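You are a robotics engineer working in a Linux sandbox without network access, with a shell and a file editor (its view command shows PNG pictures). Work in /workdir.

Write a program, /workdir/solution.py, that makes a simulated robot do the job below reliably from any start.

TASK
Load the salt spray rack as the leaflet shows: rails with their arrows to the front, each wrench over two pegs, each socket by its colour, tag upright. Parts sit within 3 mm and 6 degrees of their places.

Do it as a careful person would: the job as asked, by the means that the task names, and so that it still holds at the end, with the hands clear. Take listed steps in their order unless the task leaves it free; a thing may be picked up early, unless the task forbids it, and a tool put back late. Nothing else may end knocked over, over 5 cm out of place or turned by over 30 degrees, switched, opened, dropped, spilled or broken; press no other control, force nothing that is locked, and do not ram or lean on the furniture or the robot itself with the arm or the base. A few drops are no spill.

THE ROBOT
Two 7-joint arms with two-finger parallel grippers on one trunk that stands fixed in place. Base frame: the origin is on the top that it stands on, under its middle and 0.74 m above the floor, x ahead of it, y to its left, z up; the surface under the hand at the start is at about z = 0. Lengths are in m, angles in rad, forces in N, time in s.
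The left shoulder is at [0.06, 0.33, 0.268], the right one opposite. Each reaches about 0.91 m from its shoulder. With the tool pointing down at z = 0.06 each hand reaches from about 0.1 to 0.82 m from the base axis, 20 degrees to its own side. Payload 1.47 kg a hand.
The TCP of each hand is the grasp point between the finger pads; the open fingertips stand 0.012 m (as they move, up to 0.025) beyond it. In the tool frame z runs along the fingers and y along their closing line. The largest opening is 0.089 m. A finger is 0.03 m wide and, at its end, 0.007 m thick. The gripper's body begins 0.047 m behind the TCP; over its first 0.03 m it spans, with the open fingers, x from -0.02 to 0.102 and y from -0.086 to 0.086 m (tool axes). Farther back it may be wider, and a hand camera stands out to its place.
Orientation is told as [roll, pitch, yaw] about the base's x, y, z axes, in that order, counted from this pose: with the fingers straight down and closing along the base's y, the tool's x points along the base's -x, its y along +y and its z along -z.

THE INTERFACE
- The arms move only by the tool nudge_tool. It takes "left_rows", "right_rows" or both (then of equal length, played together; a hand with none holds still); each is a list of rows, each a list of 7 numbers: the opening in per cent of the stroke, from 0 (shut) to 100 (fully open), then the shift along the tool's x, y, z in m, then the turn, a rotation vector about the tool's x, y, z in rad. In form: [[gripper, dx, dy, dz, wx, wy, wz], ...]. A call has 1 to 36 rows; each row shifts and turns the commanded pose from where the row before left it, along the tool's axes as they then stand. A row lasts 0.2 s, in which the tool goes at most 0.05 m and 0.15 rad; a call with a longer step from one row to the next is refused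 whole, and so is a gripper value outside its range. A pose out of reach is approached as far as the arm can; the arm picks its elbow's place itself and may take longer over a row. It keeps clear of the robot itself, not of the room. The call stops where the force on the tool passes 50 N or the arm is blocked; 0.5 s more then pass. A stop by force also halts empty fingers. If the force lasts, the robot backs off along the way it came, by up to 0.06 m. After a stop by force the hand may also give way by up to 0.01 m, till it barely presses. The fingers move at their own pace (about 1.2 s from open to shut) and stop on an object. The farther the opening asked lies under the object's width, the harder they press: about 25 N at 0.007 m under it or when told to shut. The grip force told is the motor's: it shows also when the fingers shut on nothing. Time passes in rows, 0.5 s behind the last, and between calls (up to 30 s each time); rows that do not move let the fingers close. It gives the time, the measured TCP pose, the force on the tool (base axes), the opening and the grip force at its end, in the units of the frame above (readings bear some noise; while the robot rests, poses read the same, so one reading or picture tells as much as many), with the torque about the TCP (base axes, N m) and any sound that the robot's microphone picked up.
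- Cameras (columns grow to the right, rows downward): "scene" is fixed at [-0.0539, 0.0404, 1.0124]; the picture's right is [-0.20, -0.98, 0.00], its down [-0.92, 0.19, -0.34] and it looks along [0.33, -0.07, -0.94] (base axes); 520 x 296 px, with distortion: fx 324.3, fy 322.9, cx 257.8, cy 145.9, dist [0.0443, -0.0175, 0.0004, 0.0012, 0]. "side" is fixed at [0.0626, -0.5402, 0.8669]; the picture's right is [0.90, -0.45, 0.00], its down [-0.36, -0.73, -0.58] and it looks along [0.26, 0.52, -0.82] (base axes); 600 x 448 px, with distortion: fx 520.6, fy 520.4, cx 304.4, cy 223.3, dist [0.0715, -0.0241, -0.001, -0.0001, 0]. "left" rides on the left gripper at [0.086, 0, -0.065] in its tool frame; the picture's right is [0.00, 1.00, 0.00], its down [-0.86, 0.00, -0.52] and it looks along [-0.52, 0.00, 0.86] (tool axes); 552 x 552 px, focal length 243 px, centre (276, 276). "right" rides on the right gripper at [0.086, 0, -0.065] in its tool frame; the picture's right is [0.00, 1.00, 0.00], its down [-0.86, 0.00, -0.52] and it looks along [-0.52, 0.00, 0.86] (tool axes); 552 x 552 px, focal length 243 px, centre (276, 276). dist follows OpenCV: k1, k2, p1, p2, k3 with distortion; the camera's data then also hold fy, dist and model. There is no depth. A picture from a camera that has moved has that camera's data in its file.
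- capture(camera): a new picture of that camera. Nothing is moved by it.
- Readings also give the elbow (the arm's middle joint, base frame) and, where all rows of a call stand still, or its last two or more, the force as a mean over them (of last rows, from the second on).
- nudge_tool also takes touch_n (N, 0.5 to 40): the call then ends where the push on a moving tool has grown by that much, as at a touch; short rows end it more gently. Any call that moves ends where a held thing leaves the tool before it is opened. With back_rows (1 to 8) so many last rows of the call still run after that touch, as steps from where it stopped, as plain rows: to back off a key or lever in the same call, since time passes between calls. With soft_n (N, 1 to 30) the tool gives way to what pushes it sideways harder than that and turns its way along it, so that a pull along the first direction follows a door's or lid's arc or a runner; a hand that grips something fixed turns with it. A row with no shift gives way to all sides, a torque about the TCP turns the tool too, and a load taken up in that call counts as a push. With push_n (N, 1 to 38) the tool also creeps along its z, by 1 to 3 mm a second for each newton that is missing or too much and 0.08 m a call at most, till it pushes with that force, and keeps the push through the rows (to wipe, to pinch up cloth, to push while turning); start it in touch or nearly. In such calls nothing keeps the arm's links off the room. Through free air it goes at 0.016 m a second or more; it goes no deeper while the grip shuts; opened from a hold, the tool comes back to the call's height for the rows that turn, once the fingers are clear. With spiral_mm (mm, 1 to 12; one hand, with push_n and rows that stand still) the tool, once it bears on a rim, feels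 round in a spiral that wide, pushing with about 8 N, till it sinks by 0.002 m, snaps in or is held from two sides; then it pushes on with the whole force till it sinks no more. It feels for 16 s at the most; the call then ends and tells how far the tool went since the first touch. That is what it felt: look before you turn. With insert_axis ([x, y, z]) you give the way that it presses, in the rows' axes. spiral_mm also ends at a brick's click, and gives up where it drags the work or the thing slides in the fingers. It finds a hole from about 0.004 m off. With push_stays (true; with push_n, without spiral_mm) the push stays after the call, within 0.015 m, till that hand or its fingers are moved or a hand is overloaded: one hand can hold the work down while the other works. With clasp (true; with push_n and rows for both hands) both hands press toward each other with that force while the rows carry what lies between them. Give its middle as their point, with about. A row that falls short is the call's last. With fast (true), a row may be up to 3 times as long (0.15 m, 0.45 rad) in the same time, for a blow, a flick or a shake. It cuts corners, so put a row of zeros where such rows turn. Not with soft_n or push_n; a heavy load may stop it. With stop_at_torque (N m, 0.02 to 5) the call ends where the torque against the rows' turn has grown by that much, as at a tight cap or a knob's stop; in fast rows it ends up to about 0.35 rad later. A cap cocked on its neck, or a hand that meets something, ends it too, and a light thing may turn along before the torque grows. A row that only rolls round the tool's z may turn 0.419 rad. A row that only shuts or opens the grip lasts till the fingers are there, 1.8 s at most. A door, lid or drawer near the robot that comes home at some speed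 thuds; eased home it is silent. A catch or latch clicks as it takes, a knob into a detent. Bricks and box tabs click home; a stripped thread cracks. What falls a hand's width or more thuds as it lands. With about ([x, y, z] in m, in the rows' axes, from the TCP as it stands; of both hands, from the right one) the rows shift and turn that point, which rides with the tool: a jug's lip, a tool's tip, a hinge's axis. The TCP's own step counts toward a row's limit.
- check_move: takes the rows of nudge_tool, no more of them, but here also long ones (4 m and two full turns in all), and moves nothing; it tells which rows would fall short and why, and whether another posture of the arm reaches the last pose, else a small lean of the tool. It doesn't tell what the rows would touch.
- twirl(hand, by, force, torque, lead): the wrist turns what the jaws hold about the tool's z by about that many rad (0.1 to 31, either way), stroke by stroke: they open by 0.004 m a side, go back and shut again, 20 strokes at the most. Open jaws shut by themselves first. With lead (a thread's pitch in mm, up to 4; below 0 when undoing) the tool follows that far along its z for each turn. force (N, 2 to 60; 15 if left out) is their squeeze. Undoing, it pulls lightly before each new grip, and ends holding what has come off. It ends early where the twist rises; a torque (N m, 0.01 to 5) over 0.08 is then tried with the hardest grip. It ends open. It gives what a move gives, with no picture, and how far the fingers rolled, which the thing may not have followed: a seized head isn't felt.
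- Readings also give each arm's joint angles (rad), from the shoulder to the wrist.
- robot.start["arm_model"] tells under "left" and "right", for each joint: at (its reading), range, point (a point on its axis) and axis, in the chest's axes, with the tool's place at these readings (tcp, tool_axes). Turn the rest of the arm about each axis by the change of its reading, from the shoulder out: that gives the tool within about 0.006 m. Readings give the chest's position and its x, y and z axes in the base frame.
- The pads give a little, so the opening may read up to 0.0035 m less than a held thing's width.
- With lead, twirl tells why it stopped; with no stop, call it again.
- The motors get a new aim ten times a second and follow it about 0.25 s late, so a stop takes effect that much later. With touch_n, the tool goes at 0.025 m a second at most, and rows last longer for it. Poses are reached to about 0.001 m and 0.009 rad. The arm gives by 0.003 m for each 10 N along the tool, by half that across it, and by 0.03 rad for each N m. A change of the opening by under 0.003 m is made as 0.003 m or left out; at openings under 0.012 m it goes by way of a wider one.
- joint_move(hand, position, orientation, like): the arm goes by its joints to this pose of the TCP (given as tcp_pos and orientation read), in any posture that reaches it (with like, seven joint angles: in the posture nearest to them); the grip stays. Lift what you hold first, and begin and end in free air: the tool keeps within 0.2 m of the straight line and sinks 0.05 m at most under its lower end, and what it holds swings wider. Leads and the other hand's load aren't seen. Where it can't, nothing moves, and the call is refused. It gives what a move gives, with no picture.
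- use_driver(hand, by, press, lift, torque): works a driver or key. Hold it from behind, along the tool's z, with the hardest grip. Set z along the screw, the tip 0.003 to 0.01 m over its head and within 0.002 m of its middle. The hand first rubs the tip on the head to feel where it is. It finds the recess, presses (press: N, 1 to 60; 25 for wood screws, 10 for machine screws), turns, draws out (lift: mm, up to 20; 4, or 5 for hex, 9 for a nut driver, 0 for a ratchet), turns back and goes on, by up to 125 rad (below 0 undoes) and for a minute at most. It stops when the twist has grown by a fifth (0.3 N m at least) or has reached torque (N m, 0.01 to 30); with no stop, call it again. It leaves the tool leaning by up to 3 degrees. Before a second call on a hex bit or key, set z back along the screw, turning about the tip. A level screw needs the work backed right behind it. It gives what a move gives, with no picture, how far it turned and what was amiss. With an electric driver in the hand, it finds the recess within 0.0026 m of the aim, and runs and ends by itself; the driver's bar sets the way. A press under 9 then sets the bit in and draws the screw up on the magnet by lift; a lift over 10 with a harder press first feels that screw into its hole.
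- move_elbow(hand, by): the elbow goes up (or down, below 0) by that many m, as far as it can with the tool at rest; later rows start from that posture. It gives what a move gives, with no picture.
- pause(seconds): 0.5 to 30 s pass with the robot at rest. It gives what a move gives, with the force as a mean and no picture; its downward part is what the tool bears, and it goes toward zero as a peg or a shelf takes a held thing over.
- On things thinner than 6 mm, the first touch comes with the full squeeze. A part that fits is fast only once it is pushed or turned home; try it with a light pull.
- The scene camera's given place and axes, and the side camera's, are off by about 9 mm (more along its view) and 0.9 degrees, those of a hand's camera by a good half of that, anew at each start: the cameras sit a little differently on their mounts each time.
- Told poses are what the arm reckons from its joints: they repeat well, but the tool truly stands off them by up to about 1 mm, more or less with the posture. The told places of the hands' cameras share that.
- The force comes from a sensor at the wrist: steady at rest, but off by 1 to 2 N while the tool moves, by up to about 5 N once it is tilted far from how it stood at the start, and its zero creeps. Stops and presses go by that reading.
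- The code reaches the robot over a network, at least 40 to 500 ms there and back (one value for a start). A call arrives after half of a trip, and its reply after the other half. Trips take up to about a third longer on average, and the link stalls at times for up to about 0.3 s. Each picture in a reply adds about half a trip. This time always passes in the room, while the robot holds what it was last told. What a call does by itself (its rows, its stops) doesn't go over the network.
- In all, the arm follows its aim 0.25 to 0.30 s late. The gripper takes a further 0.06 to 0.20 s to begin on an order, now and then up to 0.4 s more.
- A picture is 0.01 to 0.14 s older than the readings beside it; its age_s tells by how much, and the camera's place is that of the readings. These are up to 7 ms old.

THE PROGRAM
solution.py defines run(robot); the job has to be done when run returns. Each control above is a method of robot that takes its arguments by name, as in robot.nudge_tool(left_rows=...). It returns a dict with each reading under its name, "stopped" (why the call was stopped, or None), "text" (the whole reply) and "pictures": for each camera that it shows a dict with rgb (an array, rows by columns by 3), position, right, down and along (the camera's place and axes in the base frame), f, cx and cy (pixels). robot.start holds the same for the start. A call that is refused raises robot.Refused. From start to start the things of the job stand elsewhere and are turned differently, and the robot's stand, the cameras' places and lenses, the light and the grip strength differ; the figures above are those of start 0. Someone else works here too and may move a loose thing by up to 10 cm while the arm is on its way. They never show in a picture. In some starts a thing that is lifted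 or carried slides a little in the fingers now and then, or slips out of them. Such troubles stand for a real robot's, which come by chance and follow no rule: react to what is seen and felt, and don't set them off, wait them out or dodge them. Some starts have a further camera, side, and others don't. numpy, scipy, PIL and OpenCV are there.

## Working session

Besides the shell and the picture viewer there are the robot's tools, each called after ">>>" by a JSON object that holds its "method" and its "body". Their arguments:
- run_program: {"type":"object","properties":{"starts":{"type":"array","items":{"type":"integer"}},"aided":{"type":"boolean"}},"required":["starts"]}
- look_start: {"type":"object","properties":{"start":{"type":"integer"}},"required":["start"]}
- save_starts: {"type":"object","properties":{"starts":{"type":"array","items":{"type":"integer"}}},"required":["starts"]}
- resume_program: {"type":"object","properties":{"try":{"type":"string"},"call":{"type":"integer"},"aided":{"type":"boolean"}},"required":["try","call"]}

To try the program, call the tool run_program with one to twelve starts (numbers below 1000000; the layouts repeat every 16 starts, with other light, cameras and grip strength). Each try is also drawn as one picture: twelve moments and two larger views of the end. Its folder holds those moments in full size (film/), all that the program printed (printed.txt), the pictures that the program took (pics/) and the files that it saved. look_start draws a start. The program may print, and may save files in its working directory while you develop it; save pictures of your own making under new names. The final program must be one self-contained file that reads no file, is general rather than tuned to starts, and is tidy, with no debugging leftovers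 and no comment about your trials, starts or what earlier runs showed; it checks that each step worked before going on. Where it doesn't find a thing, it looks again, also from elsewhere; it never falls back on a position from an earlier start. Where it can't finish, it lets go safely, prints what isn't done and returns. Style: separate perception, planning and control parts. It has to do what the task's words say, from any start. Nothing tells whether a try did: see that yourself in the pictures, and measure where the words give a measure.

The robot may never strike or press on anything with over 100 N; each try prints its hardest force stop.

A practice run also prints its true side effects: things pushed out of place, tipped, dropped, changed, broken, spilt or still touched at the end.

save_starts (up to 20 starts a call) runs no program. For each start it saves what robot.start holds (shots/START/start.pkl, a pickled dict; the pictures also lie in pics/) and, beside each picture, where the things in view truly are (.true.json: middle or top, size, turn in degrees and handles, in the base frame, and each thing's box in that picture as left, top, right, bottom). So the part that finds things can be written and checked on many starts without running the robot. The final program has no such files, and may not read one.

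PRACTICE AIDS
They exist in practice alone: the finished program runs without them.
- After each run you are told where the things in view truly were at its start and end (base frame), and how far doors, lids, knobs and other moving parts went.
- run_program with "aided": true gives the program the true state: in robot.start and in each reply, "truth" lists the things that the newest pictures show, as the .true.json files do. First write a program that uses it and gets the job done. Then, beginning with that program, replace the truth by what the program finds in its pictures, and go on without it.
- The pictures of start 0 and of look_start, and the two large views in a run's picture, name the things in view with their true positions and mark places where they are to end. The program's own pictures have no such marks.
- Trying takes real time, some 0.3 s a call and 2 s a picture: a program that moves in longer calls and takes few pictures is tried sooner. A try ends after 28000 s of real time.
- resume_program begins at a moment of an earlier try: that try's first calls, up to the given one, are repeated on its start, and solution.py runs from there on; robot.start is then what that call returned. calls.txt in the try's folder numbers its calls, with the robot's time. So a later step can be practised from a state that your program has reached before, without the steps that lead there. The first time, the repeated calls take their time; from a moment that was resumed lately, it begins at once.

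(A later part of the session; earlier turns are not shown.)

View /workdir/v/a.png

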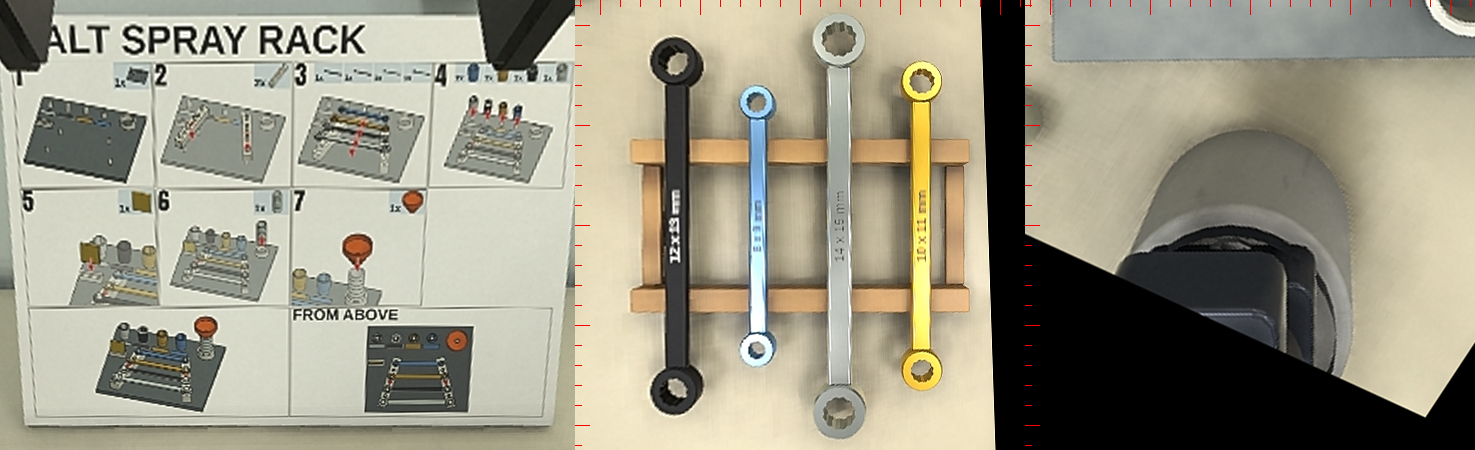

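View /workdir/v/b.png

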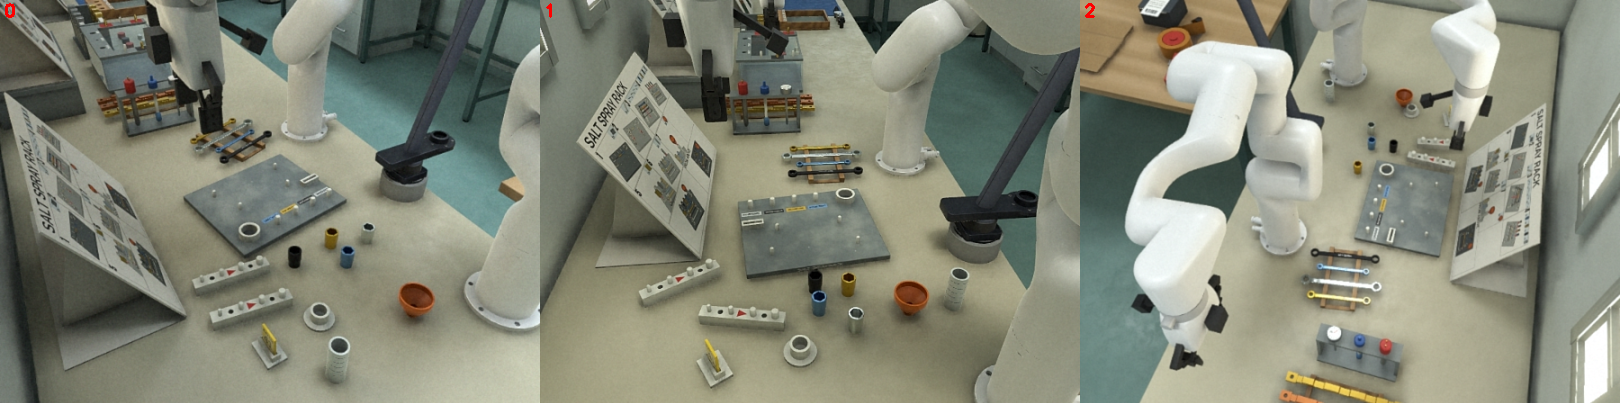

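```bash
cd /workdir; ls; ls src dev runs v | head -120; cat src/00_head.py src/10_geom.py
```

```text
dev
pics
runs
shots
solution.py
src
start0
tab.py
tab2.py
v
dev:
kin0.py
m_all.py
m_base.py
m_leaf.py
m_ring.py
m_wr.py
meas.py
mont.py
mot.py
ortho.py
par_all.pkl
par_base.pkl
par_wr.pkl
snap.py

runs:
002_start1
003_start3
004_start3
006_start3
007_start3
008_start3
009_start0

src:
00_head.py
10_geom.py

v:
a.png
b.png
lefts.png
scenes0.png
scenes1.png
"""Loads the salt spray rack as its leaflet shows.

The file has four parts: geometry (poses and the shapes of the things), perception (finding
those shapes in the hand cameras' pictures), planning (grasps and arm postures) and control
(the moves, each one checked before the next).
"""
import itertools
from dataclasses import dataclass, field

import cv2
import numpy as np
from scipy.spatial.transform import Rotation

MM = 1e-3
DEG = np.pi / 180


# ======================================================================================
# Geometry: poses (4 x 4 matrices) and shapes
# ======================================================================================

def turn(rotvec):
    return cv2.Rodrigues(np.asarray(rotvec, float))[0]


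def rotvec(rotation):
    return Rotation.from_matrix(rotation[:3, :3]).as_rotvec()


def pose(position=(0, 0, 0), rotation=None):
    matrix = np.eye(4)
    matrix[:3, 3] = position
    if rotation is not None:
        matrix[:3, :3] = rotation[:3, :3]
    return matrix


def flat_pose(x, y, z=0.0, yaw=0.0):
    return pose((x, y, z), turn((0, 0, yaw)))


def inverse(matrix):
    return pose(-matrix[:3, :3].T @ matrix[:3, 3], matrix[:3, :3].T)


def apply(matrix, points):
    return np.asarray(points) @ matrix[:3, :3].T + matrix[:3, 3]


def shifted(matrix, shift):
    return pose(matrix[:3, 3] + shift, matrix)


def raised(matrix, height):
    return shifted(matrix, (0, 0, height))


def unit(vectors):
    vectors = np.asarray(vectors, float)
    return vectors / (np.linalg.norm(vectors, axis=-1, keepdims=True) + 1e-12)


def wrap(angle):
    return (angle + np.pi) % (2 * np.pi) - np.pi


def yaw_of(matrix):
    return np.arctan2(matrix[1, 0], matrix[0, 0])


def angle_between(a, b):
    return np.arccos(np.clip(unit(a) @ unit(b), -1, 1))


def distance(a, b):
    return np.linalg.norm(a[:3, 3] - b[:3, 3])


class Shape:
    """A rigid thing: convex solids that hide and block, and the edges that a camera sees on it.

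    It is built from measures in mm and kept in m. Round solids stand along the shape's z.
    """
    SIDES = 16

    def __init__(self, spacing=2.5):
        self.spacing = spacing
        self.points, self.tangents = np.zeros((0, 3)), np.zeros((0, 3))
        self.flanks = np.zeros((0, 6))      # x, y, z, radius, slope, side: outlines of round solids
        self.planes = np.zeros((0, self.SIDES + 2, 4))
        self.spheres = np.zeros((0, 4))
        self.corners = []

    def steps(self, length, least=1):
        count = max(least, int(round(length / self.spacing)))
        return (np.arange(count) + 0.5) / count

    def edge(self, points, tangents):
        self.points = np.vstack([self.points, points * MM])
        self.tangents = np.vstack([self.tangents, np.broadcast_to(unit(tangents), points.shape)])

    def line(self, a, b):
        a, b = np.array(a, float), np.array(b, float)
        self.edge(a + self.steps(np.linalg.norm(b - a))[:, None] * (b - a), b - a)

    def outline(self, corners):
        for a, b in zip(corners, np.roll(corners, -1, axis=0)):
            self.line(a, b)

    def rectangle(self, x, y, z, width, depth):
        corners = np.array([(x + i * width / 2, y + j * depth / 2, z)
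                            for i, j in ((-1, -1), (1, -1), (1, 1), (-1, 1))])
        self.outline(corners)
        return corners

    def circle(self, x, y, z, radius):
        angle = 2 * np.pi * self.steps(2 * np.pi * radius, 12)
        cos, sin = np.cos(angle), np.sin(angle)
        self.edge(np.c_[x + radius * cos, y + radius * sin, z + 0 * cos], np.c_[-sin, cos, 0 * cos])

    def solid(self, foot, top):
        """Adds the convex solid between two level, counter-clockwise polygons."""
        foot, top = np.array(foot) * MM, np.array(top) * MM
        normals = unit(np.cross(np.roll(foot, -1, axis=0) - foot, top - foot))
        planes = np.tile([0, 0, 1, -top[0, 2]], (self.SIDES + 2, 1))
        planes[0] = 0, 0, -1, foot[0, 2]
        planes[2:2 + len(foot)] = np.c_[normals, -(normals * foot).sum(1)]
        corners = np.vstack([foot, top])
        middle = corners.mean(0)
        self.planes = np.concatenate([self.planes, planes[None]])
        self.spheres = np.vstack([self.spheres, [*middle, np.linalg.norm(corners - middle, axis=1).max()]])
        self.corners.append(corners)

    def box(self, x, y, z0, z1, width, depth):
        foot, top = self.rectangle(x, y, z0, width, depth), self.rectangle(x, y, z1, width, depth)
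        for a, b in zip(foot, top):
            self.line(a, b)
        self.solid(foot, top)

    def lathe(self, x, y, profile, rims=(0, -1)):
        """Adds a round body from its (z, radius) profile; rims are the corners that show as edges."""
        angle = 2 * np.pi * np.arange(self.SIDES) / self.SIDES
        rings = [np.c_[x + r * np.cos(angle), y + r * np.sin(angle), z + 0 * angle] for z, r in profile]
        for index in rims:
            self.circle(x, y, *profile[index])
        for (z0, r0), (z1, r1), foot, top in zip(profile, profile[1:], rings, rings[1:]):
            self.solid(foot, top)
            for t, side in itertools.product(self.steps(np.hypot(z1 - z0, r1 - r0)), (-1, 1)):
                place = np.array([x, y, z0 + t * (z1 - z0), r0 + t * (r1 - r0)]) * MM
                self.flanks = np.vstack([self.flanks, [*place, (r1 - r0) / (z1 - z0), side]])

    def edges_from(self, eye):
        """Edge points and their directions for an eye in the shape's frame, hidden ones included."""
        x, y, z, radius, slope, side = self.flanks.T
        reach = (radius + slope * (eye[2] - z)) / (np.hypot(eye[0] - x, eye[1] - y) + 1e-9)
        angle = np.arctan2(eye[1] - y, eye[0] - x) + side * np.arccos(np.clip(reach, -1, 1))
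        cos, sin = np.cos(angle), np.sin(angle)
        points = np.vstack([self.points, np.c_[x + radius * cos, y + radius * sin, z]])
        tangents = np.vstack([self.tangents, unit(np.c_[slope * cos, slope * sin, 1 + 0 * cos])])
        return points, tangents, np.r_[np.ones(len(self.points), bool), np.abs(reach) < 1]

    def hides(self, points, eye, margin=-0.25 * MM):
        """Which points the solids, grown by the margin, hide from the eye (all in the shape's frame)."""
        rays = eye - points
        offsets = self.spheres[None, :, :3] - points[:, None]
        along = np.clip(np.einsum('psk,pk->ps', offsets, rays) / (rays ** 2).sum(1)[:, None], 0, 1)
        miss = np.linalg.norm(offsets - along[..., None] * rays[:, None], axis=2)
        point, solid = np.nonzero(miss < self.spheres[:, 3] + 2 * max(margin, 0))
        planes = self.planes[solid]
        near = np.einsum('nfk,nk->nf', planes[..., :3], points[point]) + planes[..., 3] - margin
        far = planes[..., :3] @ eye + planes[..., 3] - margin
        crossing = near / np.where(near == far, 1e-12, near - far)
        enter = np.where(near > 0, np.where(far > 0, 2.0, crossing), 0.0).max(1)
        leave = np.where((far > 0) & (near <= 0), crossing, 1.0).min(1)
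        hidden = np.zeros(len(points), bool)
        hidden[point[enter < leave]] = True
        return hidden

    def clearance(self, points):
        """How far each point (in the shape's frame) lies outside the solids, at the least."""
        depths = points @ self.planes[..., :3].reshape(-1, 3).T + self.planes[..., 3].ravel()
        return depths.reshape(len(points), *self.planes.shape[:2]).max(2).min(1)
```

```bash
cd /workdir; cat dev/meas.py; cat dev/mot.py; cat dev/mont.py; cat tab.py
```

```text
import sys,pickle; sys.path.insert(0,'/workdir/dev')
exec(open('/workdir/src/00_head.py').read()); exec(open('/workdir/src/10_geom.py').read())
from scipy.optimize import least_squares
from mont import mont
class DShape(Shape):
    def __init__(s,cache,spacing=2.0):
        super().__init__(spacing); s.cache=cache; s.k=0
    def steps(s,length,least=1):
        if s.k>=len(s.cache): s.cache.append(Shape.steps(s,length,least))
        s.k+=1; return s.cache[s.k-1]
def campose(p):
    R=np.c_[p['right'],p['down'],p['along']]; u,_,v=np.linalg.svd(R)
    return pose(p['position'],u@v)
def proj(p,C,X):
    Y=apply(inverse(C),X); return Y[:,:2]/Y[:,2:]*p['f']+[p['cx']-.5,p['cy']-.5]
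def search(img,uv,n,R,thr=2.5):
    s=np.arange(-R-1,R+1.01,0.5); t=np.c_[-n[:,1],n[:,0]]
    prof=0
    for o in (-1,0,1):
        q=(uv[:,None]+s[None,:,None]*n[:,None]+o*t[:,None]).astype('f4')
        prof=prof+cv2.remap(img,q[...,0],q[...,1],cv2.INTER_CUBIC)/3
    g=np.linalg.norm(prof[:,2:]-prof[:,:-2],axis=2)/3**.5; s=s[1:-1]
    a,b,c=g[:,:-2],g[:,1:-1],g[:,2:]
    pk=(b>a)&(b>=c)&(b>thr)
    off=s[1:-1]+0.25*(a-c)/np.where(pk,a-2*b+c,-1)
    sc=np.where(pk,np.sqrt(b)*np.exp(-off**2/(2*(R/1.5)**2)),0)
    k=sc.argmax(1); i=np.arange(len(uv))
    return off[i,k],sc[i,k]>0,b[i,k]
def p6(v): return pose(np.array(v[:3])*MM,turn(np.array(v[3:])*DEG))
def solve(P,objs,par,free,Rs,prior={},verbose=True,rowmax=322,pervew=None):
    """objs: list of (builder(par,shape), posefn(par,viewindex), view indices)"""
    caches=[[] for _ in objs]
    for p in P:
        if 'img' not in p: p['img']=cv2.GaussianBlur(p['rgb'].astype('f4'),(0,0),0.6); p['C']=campose(p)
    def build(par):
        out=[]
        for (b,_,_),c in zip(objs,caches):
            s=DShape(c); b(par,s); out.append(s)
        return out
    def cam(par,i):
        C=P[i]['C']@p6([par[P[i]['side'][0]+'c%d'%k] for k in range(6)])
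        if 'v%d_0'%i in par: C=shifted(C,np.array([par['v%d_%d'%(i,k)] for k in range(3)])*MM)
        return C
    for R in Rs:
        S=build(par); M=[]
        for j,(s,(b,pf,vs)) in enumerate(zip(S,objs)):
            for i in vs:
                T=pf(par,i);C=cam(par,i);eye=apply(inverse(T),C[:3,3])
                X,t,ok=s.edges_from(eye); ok&=~s.hides(X,eye)
                W=apply(T,X)
                for j2,(s2,(_,pf2,_)) in enumerate(zip(S,objs)):
                    if j2!=j:
                        Ti=inverse(pf2(par,i)); ok&=~s2.hides(apply(Ti,W),apply(Ti,C[:3,3]),0.0003)
                ok&=apply(inverse(C),W)[:,2]>0.02
                uv=proj(P[i],C,W); d=unit(proj(P[i],C,apply(T,X+1e-4*t))-uv); n=np.c_[d[:,1],-d[:,0]]
                ok&=(uv[:,0]>6)&(uv[:,0]<545)&(uv[:,1]>6)&(uv[:,1]<rowmax)
                idx=np.nonzero(ok)[0]
                if len(idx)<5: continue
                off,good,mag=search(P[i]['img'],uv[idx],n[idx],R)
                M.append((j,i,idx[good],n[idx][good],(uv[idx]+off[:,None]*n[idx])[good],np.minimum(1,mag[good]/10),idx))
        last={}
        def res(x):
            q=dict(par); q.update(zip(free,x))
            key=tuple(v for k,v in q.items() if k[0].isupper())
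            if last.get('k')!=key: last['k']=key; last['S']=build(q)
            S=last['S']; out=[]
            for j,i,idx,n,tg,w,_ in M:
                T=objs[j][1](q,i);C=cam(q,i)
                X=S[j].edges_from(apply(inverse(T),C[:3,3]))[0][idx]
                out.append(w*((proj(P[i],C,apply(T,X))-tg)*n).sum(1))
            return np.concatenate(out)
        x=np.array([par[k] for k in free],float)
        pm=np.array([prior.get(k,(par[k],3))[0] for k in free]); ps=np.array([prior.get(k,(0,3))[1] for k in free])
        r0=res(x); J=np.array([(res(x+1e-3*e)-r0)/1e-3 for e in np.eye(len(x))]).T
        dx=np.zeros(len(x))
        for it in range(12):
            r=r0+J@dx; w=1/(1+(r/(R/5))**2)
            H=J.T@(J*w[:,None])+np.diag(1/ps**2)
            dx-=np.linalg.solve(H,J.T@(w*r)+(x+dx-pm)/ps**2)
        par.update(zip(free,x+dx))
        if verbose: print('R',R,'n',len(r0),'med',np.median(abs(r0+J@dx)).round(3))
    sd=np.sqrt(np.diag(np.linalg.inv(H)))*.5
    if verbose: print(' '.join('%s=%.2f(%.2f)'%(k,par[k],e) for k,e in zip(free,sd) if k[0]!='v'))
    def draw(i,z=3,box=None):
        S=build(par)
        im=cv2.resize(P[i]['rgb'],None,fx=z,fy=z,interpolation=cv2.INTER_CUBIC); U=[]
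        for j,ii,_,_,_,_,idx in M:
            if ii!=i: continue
            T=objs[j][1](par,i);C=cam(par,i)
            uv=(proj(P[i],C,apply(T,S[j].edges_from(apply(inverse(T),C[:3,3]))[0][idx]))+.5)*z-.5; U.append(uv)
            for u in uv: cv2.circle(im,(int(u[0]*16),int(u[1]*16)),14,(255,0,255),-1,cv2.LINE_AA,4)
        if box is None:
            U=np.vstack(U); a=np.maximum(U.min(0)-20,0).astype(int); b=(U.max(0)+20).astype(int)
        else: a=np.array(box[:2])*z; b=np.array(box[2:])*z
        return im[a[1]:b[1],a[0]:b[0]]
    return draw
import numpy as np, pickle, cv2
from scipy.spatial.transform import Rotation as Rot
R0=np.diag([-1.,1,-1])
def rpy(r,p,y): return Rot.from_euler('xyz',[r,p,y]).as_matrix()@R0
class Arm:
    def __init__(s,robot,side):
        s.r=robot; s.side=side; s.grip=100; s.upd(robot.start)
    def upd(s,rep):
        s.rep=rep
        s.p=np.array(rep[s.side+'_tcp_pos']); s.R=rpy(*rep[s.side+'_orientation'])
    def rows(s,p,R,step=0.04,turn=0.13):
        rv=Rot.from_matrix(s.R.T@R).as_rotvec()
        n=int(max(1,np.ceil(np.linalg.norm(p-s.p)/step),np.ceil(np.linalg.norm(rv)/turn)))
        out=[];Rc=s.R
        for i in range(n):
            d=Rc.T@((p-s.p)/n)
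            out.append([s.grip,*map(float,d),*map(float,rv/n)])
            Rc=Rc@Rot.from_rotvec(rv/n).as_matrix()
        return out
    def go(s,p,R=None,step=0.04,**kw):
        p=np.array(p,float); R=s.R if R is None else R
        rep=s.r.nudge_tool(**{s.side+'_rows':s.rows(p,R,step)},**kw)
        s.upd(rep)
        print(s.side,'go',p.round(4),'err',((s.p-p)*1000).round(1),np.degrees(Rot.from_matrix(s.R@R.T).as_rotvec()).round(2),rep['stopped'],'t',rep['time_s'],list(rep['pictures']) if 'pictures' in rep else None,'F',rep[s.side+'_wrist_force'])
        return rep
import pickle,numpy as np,cv2,sys
def mont(ims,out,cols=4,s=0.6,labels=None):
    o=[]
    for i,im in enumerate(ims):
        im=cv2.resize(np.ascontiguousarray(im),None,fx=s,fy=s,interpolation=cv2.INTER_AREA if s<1 else cv2.INTER_CUBIC)
        cv2.putText(im,str(labels[i] if labels is not None else i),(4,16),0,0.55,(255,0,0),2); o.append(im)
    H=max(i.shape[0] for i in o);W=max(i.shape[1] for i in o)
    o=[cv2.copyMakeBorder(i,0,H-i.shape[0],0,W-i.shape[1],0) for i in o]
    while len(o)%cols:o.append(o[0]*0)
    cv2.imwrite(out,np.vstack([np.hstack(o[i:i+cols]) for i in range(0,len(o),cols)])[...,::-1])
import json,glob,pickle,sys
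import numpy as np
for s in map(int,sys.argv[1:]):
    T={}
    for f in glob.glob(f'shots/{s}/pics/*.true.json'):
        for t in json.load(open(f))['things']:
            T[(t['name'],tuple(t['centre']))]=t
    d=pickle.load(open(f'shots/{s}/start.pkl','rb'))
    print('== start',s,list(d['pictures']), d['left_tcp_pos'],d['right_tcp_pos'],d['chest position'], d['arm_model']['left']['point'][0])
    for k in sorted(T):
        t=T[k]
        ex={a:b for a,b in t.items() if a not in('name','centre','size','yaw','tilt','foot_top_z','box')}
        print('  %-20s'%t['name'],t['centre'],t['size'],t['yaw'],ex if ex else '')
```

```bash
cd /workdir; cat dev/m_all.py; cat dev/m_wr.py; cat dev/kin0.py; python3 tab.py 0; cat solution.py
```

```text
from m_base import *
par.update(pickle.load(open('par_base.pkl','rb')))
par.update(PP=48,LP=48,PX=-112,LX=-112,PY=85,RX=103,RY=79,RO=21.5,RI=17.2,RH=31,W=274.5,D=231,lc2=6.5)
def rail(q,s):
    h=q['Rh']; s.box(0,0,0,h,22,140)
    for i in range(4):
        s.lathe(0,q['Ry%d'%i],[(h,q['Rr%d'%i]),(q['Rt']-2,q['Rr%d'%i]),(q['Rt'],q['Rq%d'%i])])
    for g in (-1,1): s.circle(0,g*q['Rhy']+q['Rh0'],h,q['Rhr'])
    s.outline([(0,q['Ra0'],h),(q['Raw'],q['Ra1'],h),(-q['Raw'],q['Ra1'],h)])
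par.update(Rh=21,Rt=36,Rhy=36.3,Rh0=0,Rhr=4.5,Ra0=-7.5,Ra1=7,Raw=7)
for i,(y,r) in enumerate(((54.6,3.2),(18.2,4.3),(-18.2,5.4),(-54.6,6.5))): par['Ry%d'%i]=y;par['Rr%d'%i]=r;par['Rq%d'%i]=r-1
def socket(q,s):
    s.lathe(0,0,[(0,q['Kr0']),(q['Kz0'],q['Kr0']),(q['Kz1'],q['Kr1']),(q['Kz2'],q['Kr1'])])
    a=np.arange(6)*np.pi/3
    s.outline(np.c_[q['Kh']*np.cos(a),q['Kh']*np.sin(a),a*0+q['Kz3']])
par.update(Kr0=11.5,Kz0=13,Kz1=19,Kr1=13,Kz2=37.5,Kz3=38,Kh=11)
def tube(q,s):
    s.lathe(0,0,[(0,q['Tr']),(q['Th'],q['Tr'])]); s.circle(0,0,q['Th'],q['Ti'])
    for k in range(6): s.circle(0,0,q['Tz']+k*q['Tp'],q['Tr']+.1)
par.update(Tr=15,Th=75,Ti=12,Tz=12,Tp=10)
def funnel(q,s):
    s.lathe(0,0,[(0,q['Fr0']),(q['Fz0'],q['Fr0']),(q['Fz1'],q['Fr1']),(q['Fh'],q['Fr1'])]); s.circle(0,0,q['Fh'],q['Fi'])
par.update(Fr0=11,Fz0=14,Fz1=36,Fr1=28,Fh=46,Fi=25.5)
def tag(q,s):
    s.box(0,0,6,52,36,4)
def tagh(q,s):
    s.box(0,0,0,q['Gz'],52,36); s.box(0,0,q['Gz'],18,q['Gw'],q['Gd'])
par.update(Gz=5,Gw=44,Gd=15)
def holder(q,s):
    s.lathe(0,0,[(0,26),(q['Oz'],26)]); s.lathe(0,0,[(q['Oz'],q['Or']),(24,q['Or'])]); s.circle(0,0,24,q['Oi'])
par.update(Oz=4,Or=16,Oi=12)
def put(n,b,x,y,a,V,rot=True):
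    par.update({n+'x':x,n+'y':y,n+'a':a}); objs.append((b,lambda q,i:flat_pose(q[n+'x']*MM,q[n+'y']*MM,0,q[n+'a']*DEG),V))
    pf.extend([n+'x',n+'y']+([n+'a'] if rot else []))
pf=['bx','by','ba']+['lc%d'%k for k in range(6)]
put('r1',rail,336,120,-95,[0,13,18,19,20,21,22,32])
put('r2',rail,406,211,-89,[19,20,21,22,23,24,25])
put('s1',socket,158,189,-107,[30,31,32,33,34,36,37])
put('s2',socket,221,189,-107,[18,30,31,32,33,36,37])
put('s3',socket,223.5,128,-112,[18,19,20,30,31,32,35,36,37])
put('s4',socket,149,57,-82,[30,31,33,34,35,36,37])
put('t',tube,90,157,0,[31,32,33,35,36,37],False)
put('f',funnel,489,374,0,[24,25,27,28],False)
put('g',tag,451,271,-108,[22,23,24,25,27])
put('h',tagh,451,271,-108,[22,23,24,25,27])
put('o',holder,315,285,0,[18,21,22,23,31],False)
if __name__=='__main__':
    from ortho import ortho
    p=P[22]; C=campose(p)@p6([par['lc%d'%k] for k in range(6)]); r=C[:3,:3]@[(235/1.4-276)/p['f'],(103/1.4-276)/p['f'],1]; X=C[:3,3]+r*(0.024-C[2,3])/r[2]; par['ox'],par['oy']=X[:2]*1000; print(X)
    sh=[k for k in par if k[0].isupper() and k not in ('PP','LP')]
    pr={};vv=[]
    for i in range(38):
        for k in range(3): n='v%d_%d'%(i,k); par[n]=0; pr[n]=(0,0.1); vv.append(n)
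    solve(P,objs,par,pf,[5,4,3],verbose=False)
    solve(P,objs,par,sh+pf,[5,4,3],verbose=False)
    d=solve(P,objs,par,sh+pf+vv,[3,2,2,1.5],pr)
    pickle.dump(par,open('/workdir/dev/par_all.pkl','wb'))
    mont([d(15,3,(0,150,240,330)),d(24,3,(50,20,290,350)),d(35,3,(0,50,240,230)),d(33,3,(230,150,552,380)),d(31,3,(60,130,340,350)),d(27,3,(150,200,390,380))],'/workdir/v/a.png',3,0.6)
from meas import *
P=pickle.load(open('/workdir/runs/009_start0/P.pkl','rb'))
par=pickle.load(open('par_all.pkl','rb'))
par={k:v for k,v in par.items() if k[0]!='v'}
par.update(RX=98,RY=78.3,RH=30,RO=21,RI=16.7,bx=229,by=-24,ba=-179,HB=13.4,H=14)
def base(q,s):
    H=14; s.box(0,0,0,q['HB'],q['W'],q['D'])
    for i in range(4):
        s.lathe(q['PX']+i*q['PP'],q['PY'],[(H,q['PR']),(q['PH2'],q['PR']),(q['PH'],q['PR2'])])
        s.rectangle(q['LX']+i*q['LP'],q['LY'],q['H'],q['LW'],q['LD'])
    s.lathe(q['RX'],q['RY'],[(H,q['RO']),(q['RH'],q['RO'])]); s.circle(q['RX'],q['RY'],q['RH'],q['RI'])
    s.box(q['SX'],q['SY'],H,q['SH'],q['SW'],q['SD']); s.rectangle(q['SX'],q['SY'],q['SH'],q['SW2'],q['SD2'])
    for sg in (-1,1):
        for x,y in ((q['AX'],q['AY']),(q['BX'],q['BY'])):
            s.lathe(q['X0']+sg*x,y,[(H,q['QR']),(q['QH2'],q['QR']),(q['QH'],q['QR2'])])
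objs=[(base,lambda q,i:flat_pose(q['bx']*MM,q['by']*MM,0,q['ba']*DEG),[0,1,2,3,4,5,14,15,18])]
pf=['bx','by','ba']+['rc%d'%k for k in range(6)]
solve(P,objs,par,pf,[14,12,10,8,6,4,3,2],verbose=False)
solve(P,objs,par,pf+'PX PY LX LY H HB RX RY SX SY AX AY BX BY X0 W D'.split(),[2,1.5])
def wr(n):
    def b(q,s):
        for g,e in ((-1,'a'),(1,'b')):
            s.lathe(g*q[n+'c'],0,[(q[n+'z0'],q[n+'R'+e]),(q[n+'z1'],q[n+'R'+e])]); s.circle(g*q[n+'c'],0,q[n+'z1'],q[n+'i'+e])
        s.box(0,0,14,q[n+'t'],2*(q[n+'c']-q[n+'Ra']+1),q[n+'w'])
    return b
sh=[];pf=[]
for n,x,y,c,R,i,w,t in (('Bl',341,-299,60,8,4.5,8,7),('Go',337,-379,70,9.5,5.5,10,8),('Bk',342,-259,80,11,6.5,11.5,9),('Si',339,-339,90,12.7,7.7,13,9)):
    m=n.lower()
    par.update({m+'x':x,m+'y':y,m+'a':-2,n+'c':c,n+'Ra':R,n+'Rb':R,n+'ia':i,n+'ib':i+.3,n+'w':w,n+'z0':17-t/2,n+'z1':17+t/2,n+'t':19})
    objs.append((wr(n),lambda q,i,m=m:flat_pose(q[m+'x']*MM,q[m+'y']*MM,0,q[m+'a']*DEG),list(range(8,18))))
    pf+=[m+'x',m+'y',m+'a']; sh+=[n+k for k in 'c Ra Rb ia ib w z0 z1 t'.split()]
solve(P,objs[1:],par,pf,[5,4,3],verbose=False)
solve(P,objs[1:],par,pf+sh,[4,3,3],verbose=False)
d=solve(P,objs[1:],par,pf+sh,[2,1.5])
pickle.dump(par,open('par_wr.pkl','wb'))
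mont([d(9,3,(20,60,420,330)),d(17,3,(150,20,550,320))],'/workdir/v/a.png',2,0.65)
# vertical sections
def section(p,C,c,w,z0,z1,res=0.0002,ax=None):
    d=np.array(c)-C[:2,3]; d/=np.linalg.norm(d); ax=np.array([d[1],-d[0]]) if ax is None else ax
    u,v=np.meshgrid(np.arange(-w/2,w/2,res),np.arange(z1,z0,-res))
    X=np.stack([c[0]+u*ax[0],c[1]+u*ax[1],v],-1).reshape(-1,3); uv=proj(p,C,X).reshape(*u.shape,2).astype('f4')
    im=cv2.remap(p['rgb'],uv[...,0],uv[...,1],cv2.INTER_CUBIC)
    for k in range(-40,41):
        x=int(round((w/2+k*.01)/res)); y=int(round((z1-k*.01)/res))
        im2=im.copy(); cv2.line(im2,(x,0),(x,2000),(0,255,0)); cv2.line(im2,(0,y),(2000,y),(0,255,0)); im=cv2.addWeighted(im,.7,im2,.3,0)
    return im
cam=lambda i:campose(P[i])@p6([par['rc%d'%k] for k in range(6)])
o=[section(P[20],cam(20),(0.176,0.334),0.07,-0.01,0.06,0.00015),section(P[20],cam(20),(0.197,0.223),0.04,-0.01,0.06,0.00015)]
t=P[22]['rep']['left_tcp_pos']
o.append(section(P[26],cam(26),t[:2],0.18,0.16,0.33,0.00036,np.array([1,0])))
t=P[32]['rep']['left_tcp_pos']
o.append(section(P[32],cam(32),t[:2],0.22,0.16,0.33,0.00036,np.array([1,0])))
cv2.imwrite('/workdir/v/b.png',np.hstack([i[:466] for i in o])[...,::-1])
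import pickle,numpy as np
exec(open('/workdir/src/00_head.py').read()); exec(open('/workdir/src/10_geom.py').read())
np.set_printoptions(precision=4,suppress=True)
for s in (0,3,13):
  d=pickle.load(open(f'/workdir/shots/{s}/start.pkl','rb'))
  for side in ('left','right'):
    m=d['arm_model'][side]; q0=np.array(m['at']); pts=np.array(m['point']); ax=unit(m['axis'])
    T=np.eye(4); out=[]
    for i in range(7):
        out.append((apply(T,pts[i]),T[:3,:3]@ax[i]))
        R=turn(-q0[i]*ax[i]); T=T@pose(pts[i]-R@pts[i],R)
    Tt=T@pose(m['tcp'],np.array(m['tool_axes']).T)
    print(s,side,' '.join(str(p)+str(a.round(2)) for p,a in out) if s==0 else '',Tt[:3].T.ravel())
    pic=d['pictures'][side]; C=pose(pic['position'],np.c_[pic['right'],pic['down'],pic['along']])
    Tw=pose(d[side+'_tcp_pos'],Rotation.from_euler('xyz',d[side+'_orientation']).as_matrix()@np.diag([-1,1,-1.]))
    print('   mount',(inverse(Tw)@C)[:3].T.ravel(),pic['f'], np.array(m['tcp'])+d['chest position']-d[side+'_tcp_pos'])
== start 0 ['scene', 'right', 'left', 'side'] [0.3786, 0.0988, 0.3306] [0.5497, -0.3294, 0.2159] [-0.0, 0.0, 0.2678] [0.06, 0.33, 0.0]
  batch tag            [0.4, 0.287, 0.029] [0.036, 0.004, 0.046] -77.0 
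  black ring wrench    [0.342, -0.259, 0.017] [0.183, 0.022, 0.009] -2.0 
  black test socket    [0.227, 0.13, 0.019] [0.026, 0.026, 0.038] -79.0 
  blue ring wrench     [0.341, -0.299, 0.017] [0.137, 0.016, 0.007] -2.0 
  blue test socket     [0.197, 0.223, 0.019] [0.026, 0.026, 0.038] -86.0 
  collector tube       [-0.008, 0.149, 0.038] [0.03, 0.03, 0.075] 13.0 
  fog funnel           [0.176, 0.334, 0.023] [0.056, 0.056, 0.046] -152.0 
  gold ring wrench     [0.337, -0.379, 0.017] [0.16, 0.019, 0.008] -2.0 
  gold test socket     [0.148, 0.152, 0.019] [0.026, 0.026, 0.038] -110.0 
  immersion heater     [0.353, -0.5, 0.08] [0.026, 0.026, 0.136] -90.0 
  peg rail             [0.336, 0.132, 0.018] [0.022, 0.14, 0.036] -92.0 
  peg rail             [0.341, 0.196, 0.018] [0.022, 0.14, 0.036] -104.0 
  rack base            [0.229, -0.024, 0.017] [0.276, 0.232, 0.034] -179.0 
  silver ring wrench   [0.339, -0.339, 0.017] [0.206, 0.025, 0.009] -2.0 
  silver test socket   [0.055, 0.114, 0.019] [0.026, 0.026, 0.038] -63.0 
  wrench rest          [0.34, -0.319, 0.007] [0.17, 0.087, 0.014] -92.0 
import numpy as np, pickle, cv2
from scipy.spatial.transform import Rotation as Rot
R0=np.diag([-1.,1,-1])
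def rpy(r,p,y): return Rot.from_euler('xyz',[r,p,y]).as_matrix()@R0
class Arm:
    def __init__(s,robot,side):
        s.r=robot; s.side=side; s.grip=100; s.upd(robot.start)
    def upd(s,rep):
        s.rep=rep
        s.p=np.array(rep[s.side+'_tcp_pos']); s.R=rpy(*rep[s.side+'_orientation'])
    def rows(s,p,R,step=0.04,turn=0.13):
        rv=Rot.from_matrix(s.R.T@R).as_rotvec()
        n=int(max(1,np.ceil(np.linalg.norm(p-s.p)/step),np.ceil(np.linalg.norm(rv)/turn)))
        out=[];Rc=s.R
        for i in range(n):
            d=Rc.T@((p-s.p)/n)
            out.append([s.grip,*map(float,d),*map(float,rv/n)])
            Rc=Rc@Rot.from_rotvec(rv/n).as_matrix()
        return out
    def go(s,p,R=None,step=0.04,**kw):
        p=np.array(p,float); R=s.R if R is None else R
        rep=s.r.nudge_tool(**{s.side+'_rows':s.rows(p,R,step)},**kw)
        s.upd(rep)
        print(s.side,'go',p.round(4),'err',((s.p-p)*1000).round(1),np.degrees(Rot.from_matrix(s.R@R.T).as_rotvec()).round(2),rep['stopped'],'t',rep['time_s'],list(rep['pictures']) if 'pictures' in rep else None,'F',rep[s.side+'_wrist_force'])
        return rep
P=[]
def snap(robot,A,tag=''):
    r=robot.pause(seconds=0.5)
    c=robot.capture(camera=A.side); p=dict(c['pictures'][A.side]); p['side']=A.side; p['tag']=tag
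    p['rep']={k:v for k,v in r.items() if k not in('text','pictures')}
    P.append(p); return r
def look(robot,A,t,yaw,z,back=0.04,pitch=0,tag=''):
    R=Rot.from_euler('z',yaw).as_matrix()@rpy(0,pitch,0)
    A.go(np.array([t[0]+back*np.cos(yaw),t[1]+back*np.sin(yaw),z]),R); snap(robot,A,tag)
def run(robot):
    L=Arm(robot,'left'); Rr=Arm(robot,'right')
    L.go([0.33,0.42,0.3]); Rr.go([0.4,-0.33,0.3]); Rr.go([0.33,-0.1,0.2])
    B=(0.229,-0.024)
    for yaw,z,pitch in ((0,0.17,0),(0.8,0.12,0),(1.5,0.12,0),(2.3,0.12,0),(1.0,0.15,0.4),(0,0.1,-0.4)): look(robot,Rr,B,yaw,z,0.04,pitch,'base')
    Rr.go([0.40,-0.13,0.16],rpy(0,-0.9,0))
    for y in (-0.13,-0.10): 
        Rr.go([0.52,y,0.136],touch_n=3); snap(robot,Rr,'leaf')
    Rr.go([0.38,-0.2,0.18]); Rr.go([0.34,-0.32,0.2],rpy(0,0,0))
    W=(0.34,-0.319)
    look(robot,Rr,W,0,0.12,0.04,0,'wr')
    for y in (-0.279,-0.345):
        for x in (0.34,0.46): look(robot,Rr,(x,y),0,0.052,0,0,'wr')
    look(robot,Rr,(0.32,-0.31),0,0.07,0,-0.5,'wr')
    Rr.go([0.34,-0.29,0.2]); look(robot,Rr,W,0.8,0.17,0.04,0,'wr'); look(robot,Rr,W,1.57,0.14,0.06,0,'wr')
    for x in (0.27,0.41): look(robot,Rr,(x,-0.24),1.57,0.06,0,0,'wr')
    Rr.go([0.34,-0.25,0.25]); Rr.go([0.34,-0.1,0.25],rpy(0,0,1.2))
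    # profiles
    look(robot,Rr,(0.30,0.13),1.57,0.10,0,-0.3,'prof')
    look(robot,Rr,(0.22,0.1),1.9,0.09,0,-0.7,'prof')
    look(robot,Rr,(0.24,0.2),2.0,0.09,0,-0.8,'prof')
    look(robot,Rr,(0.42,0.22),1.9,0.11,0,-0.5,'prof')
    Rr.go([0.3,0,0.25]); Rr.go([0.3,-0.12,0.22],rpy(0,0,1.57)); 
    R=Rot.from_euler('z',1.57).as_matrix()@rpy(0,-1.0,0)
    Rr.go([0.3,-0.04,0.31],R)
    L.go([0.3,0.3,0.25]); L.go([0.3,0.09,0.2],rpy(0,0,1.57))
    for g in (100,60,30,10,0):
        L.grip=g; robot.nudge_tool(left_rows=[[g,0,0,0,0,0,0]]); snap(robot,Rr,'finger%d'%g); snap(robot,L,'own%d'%g)
    L.go([0.3,0.12,0.2],rpy(0,0,0)); snap(robot,Rr,'fside')
    pickle.dump(P,open('P.pkl','wb'))
```

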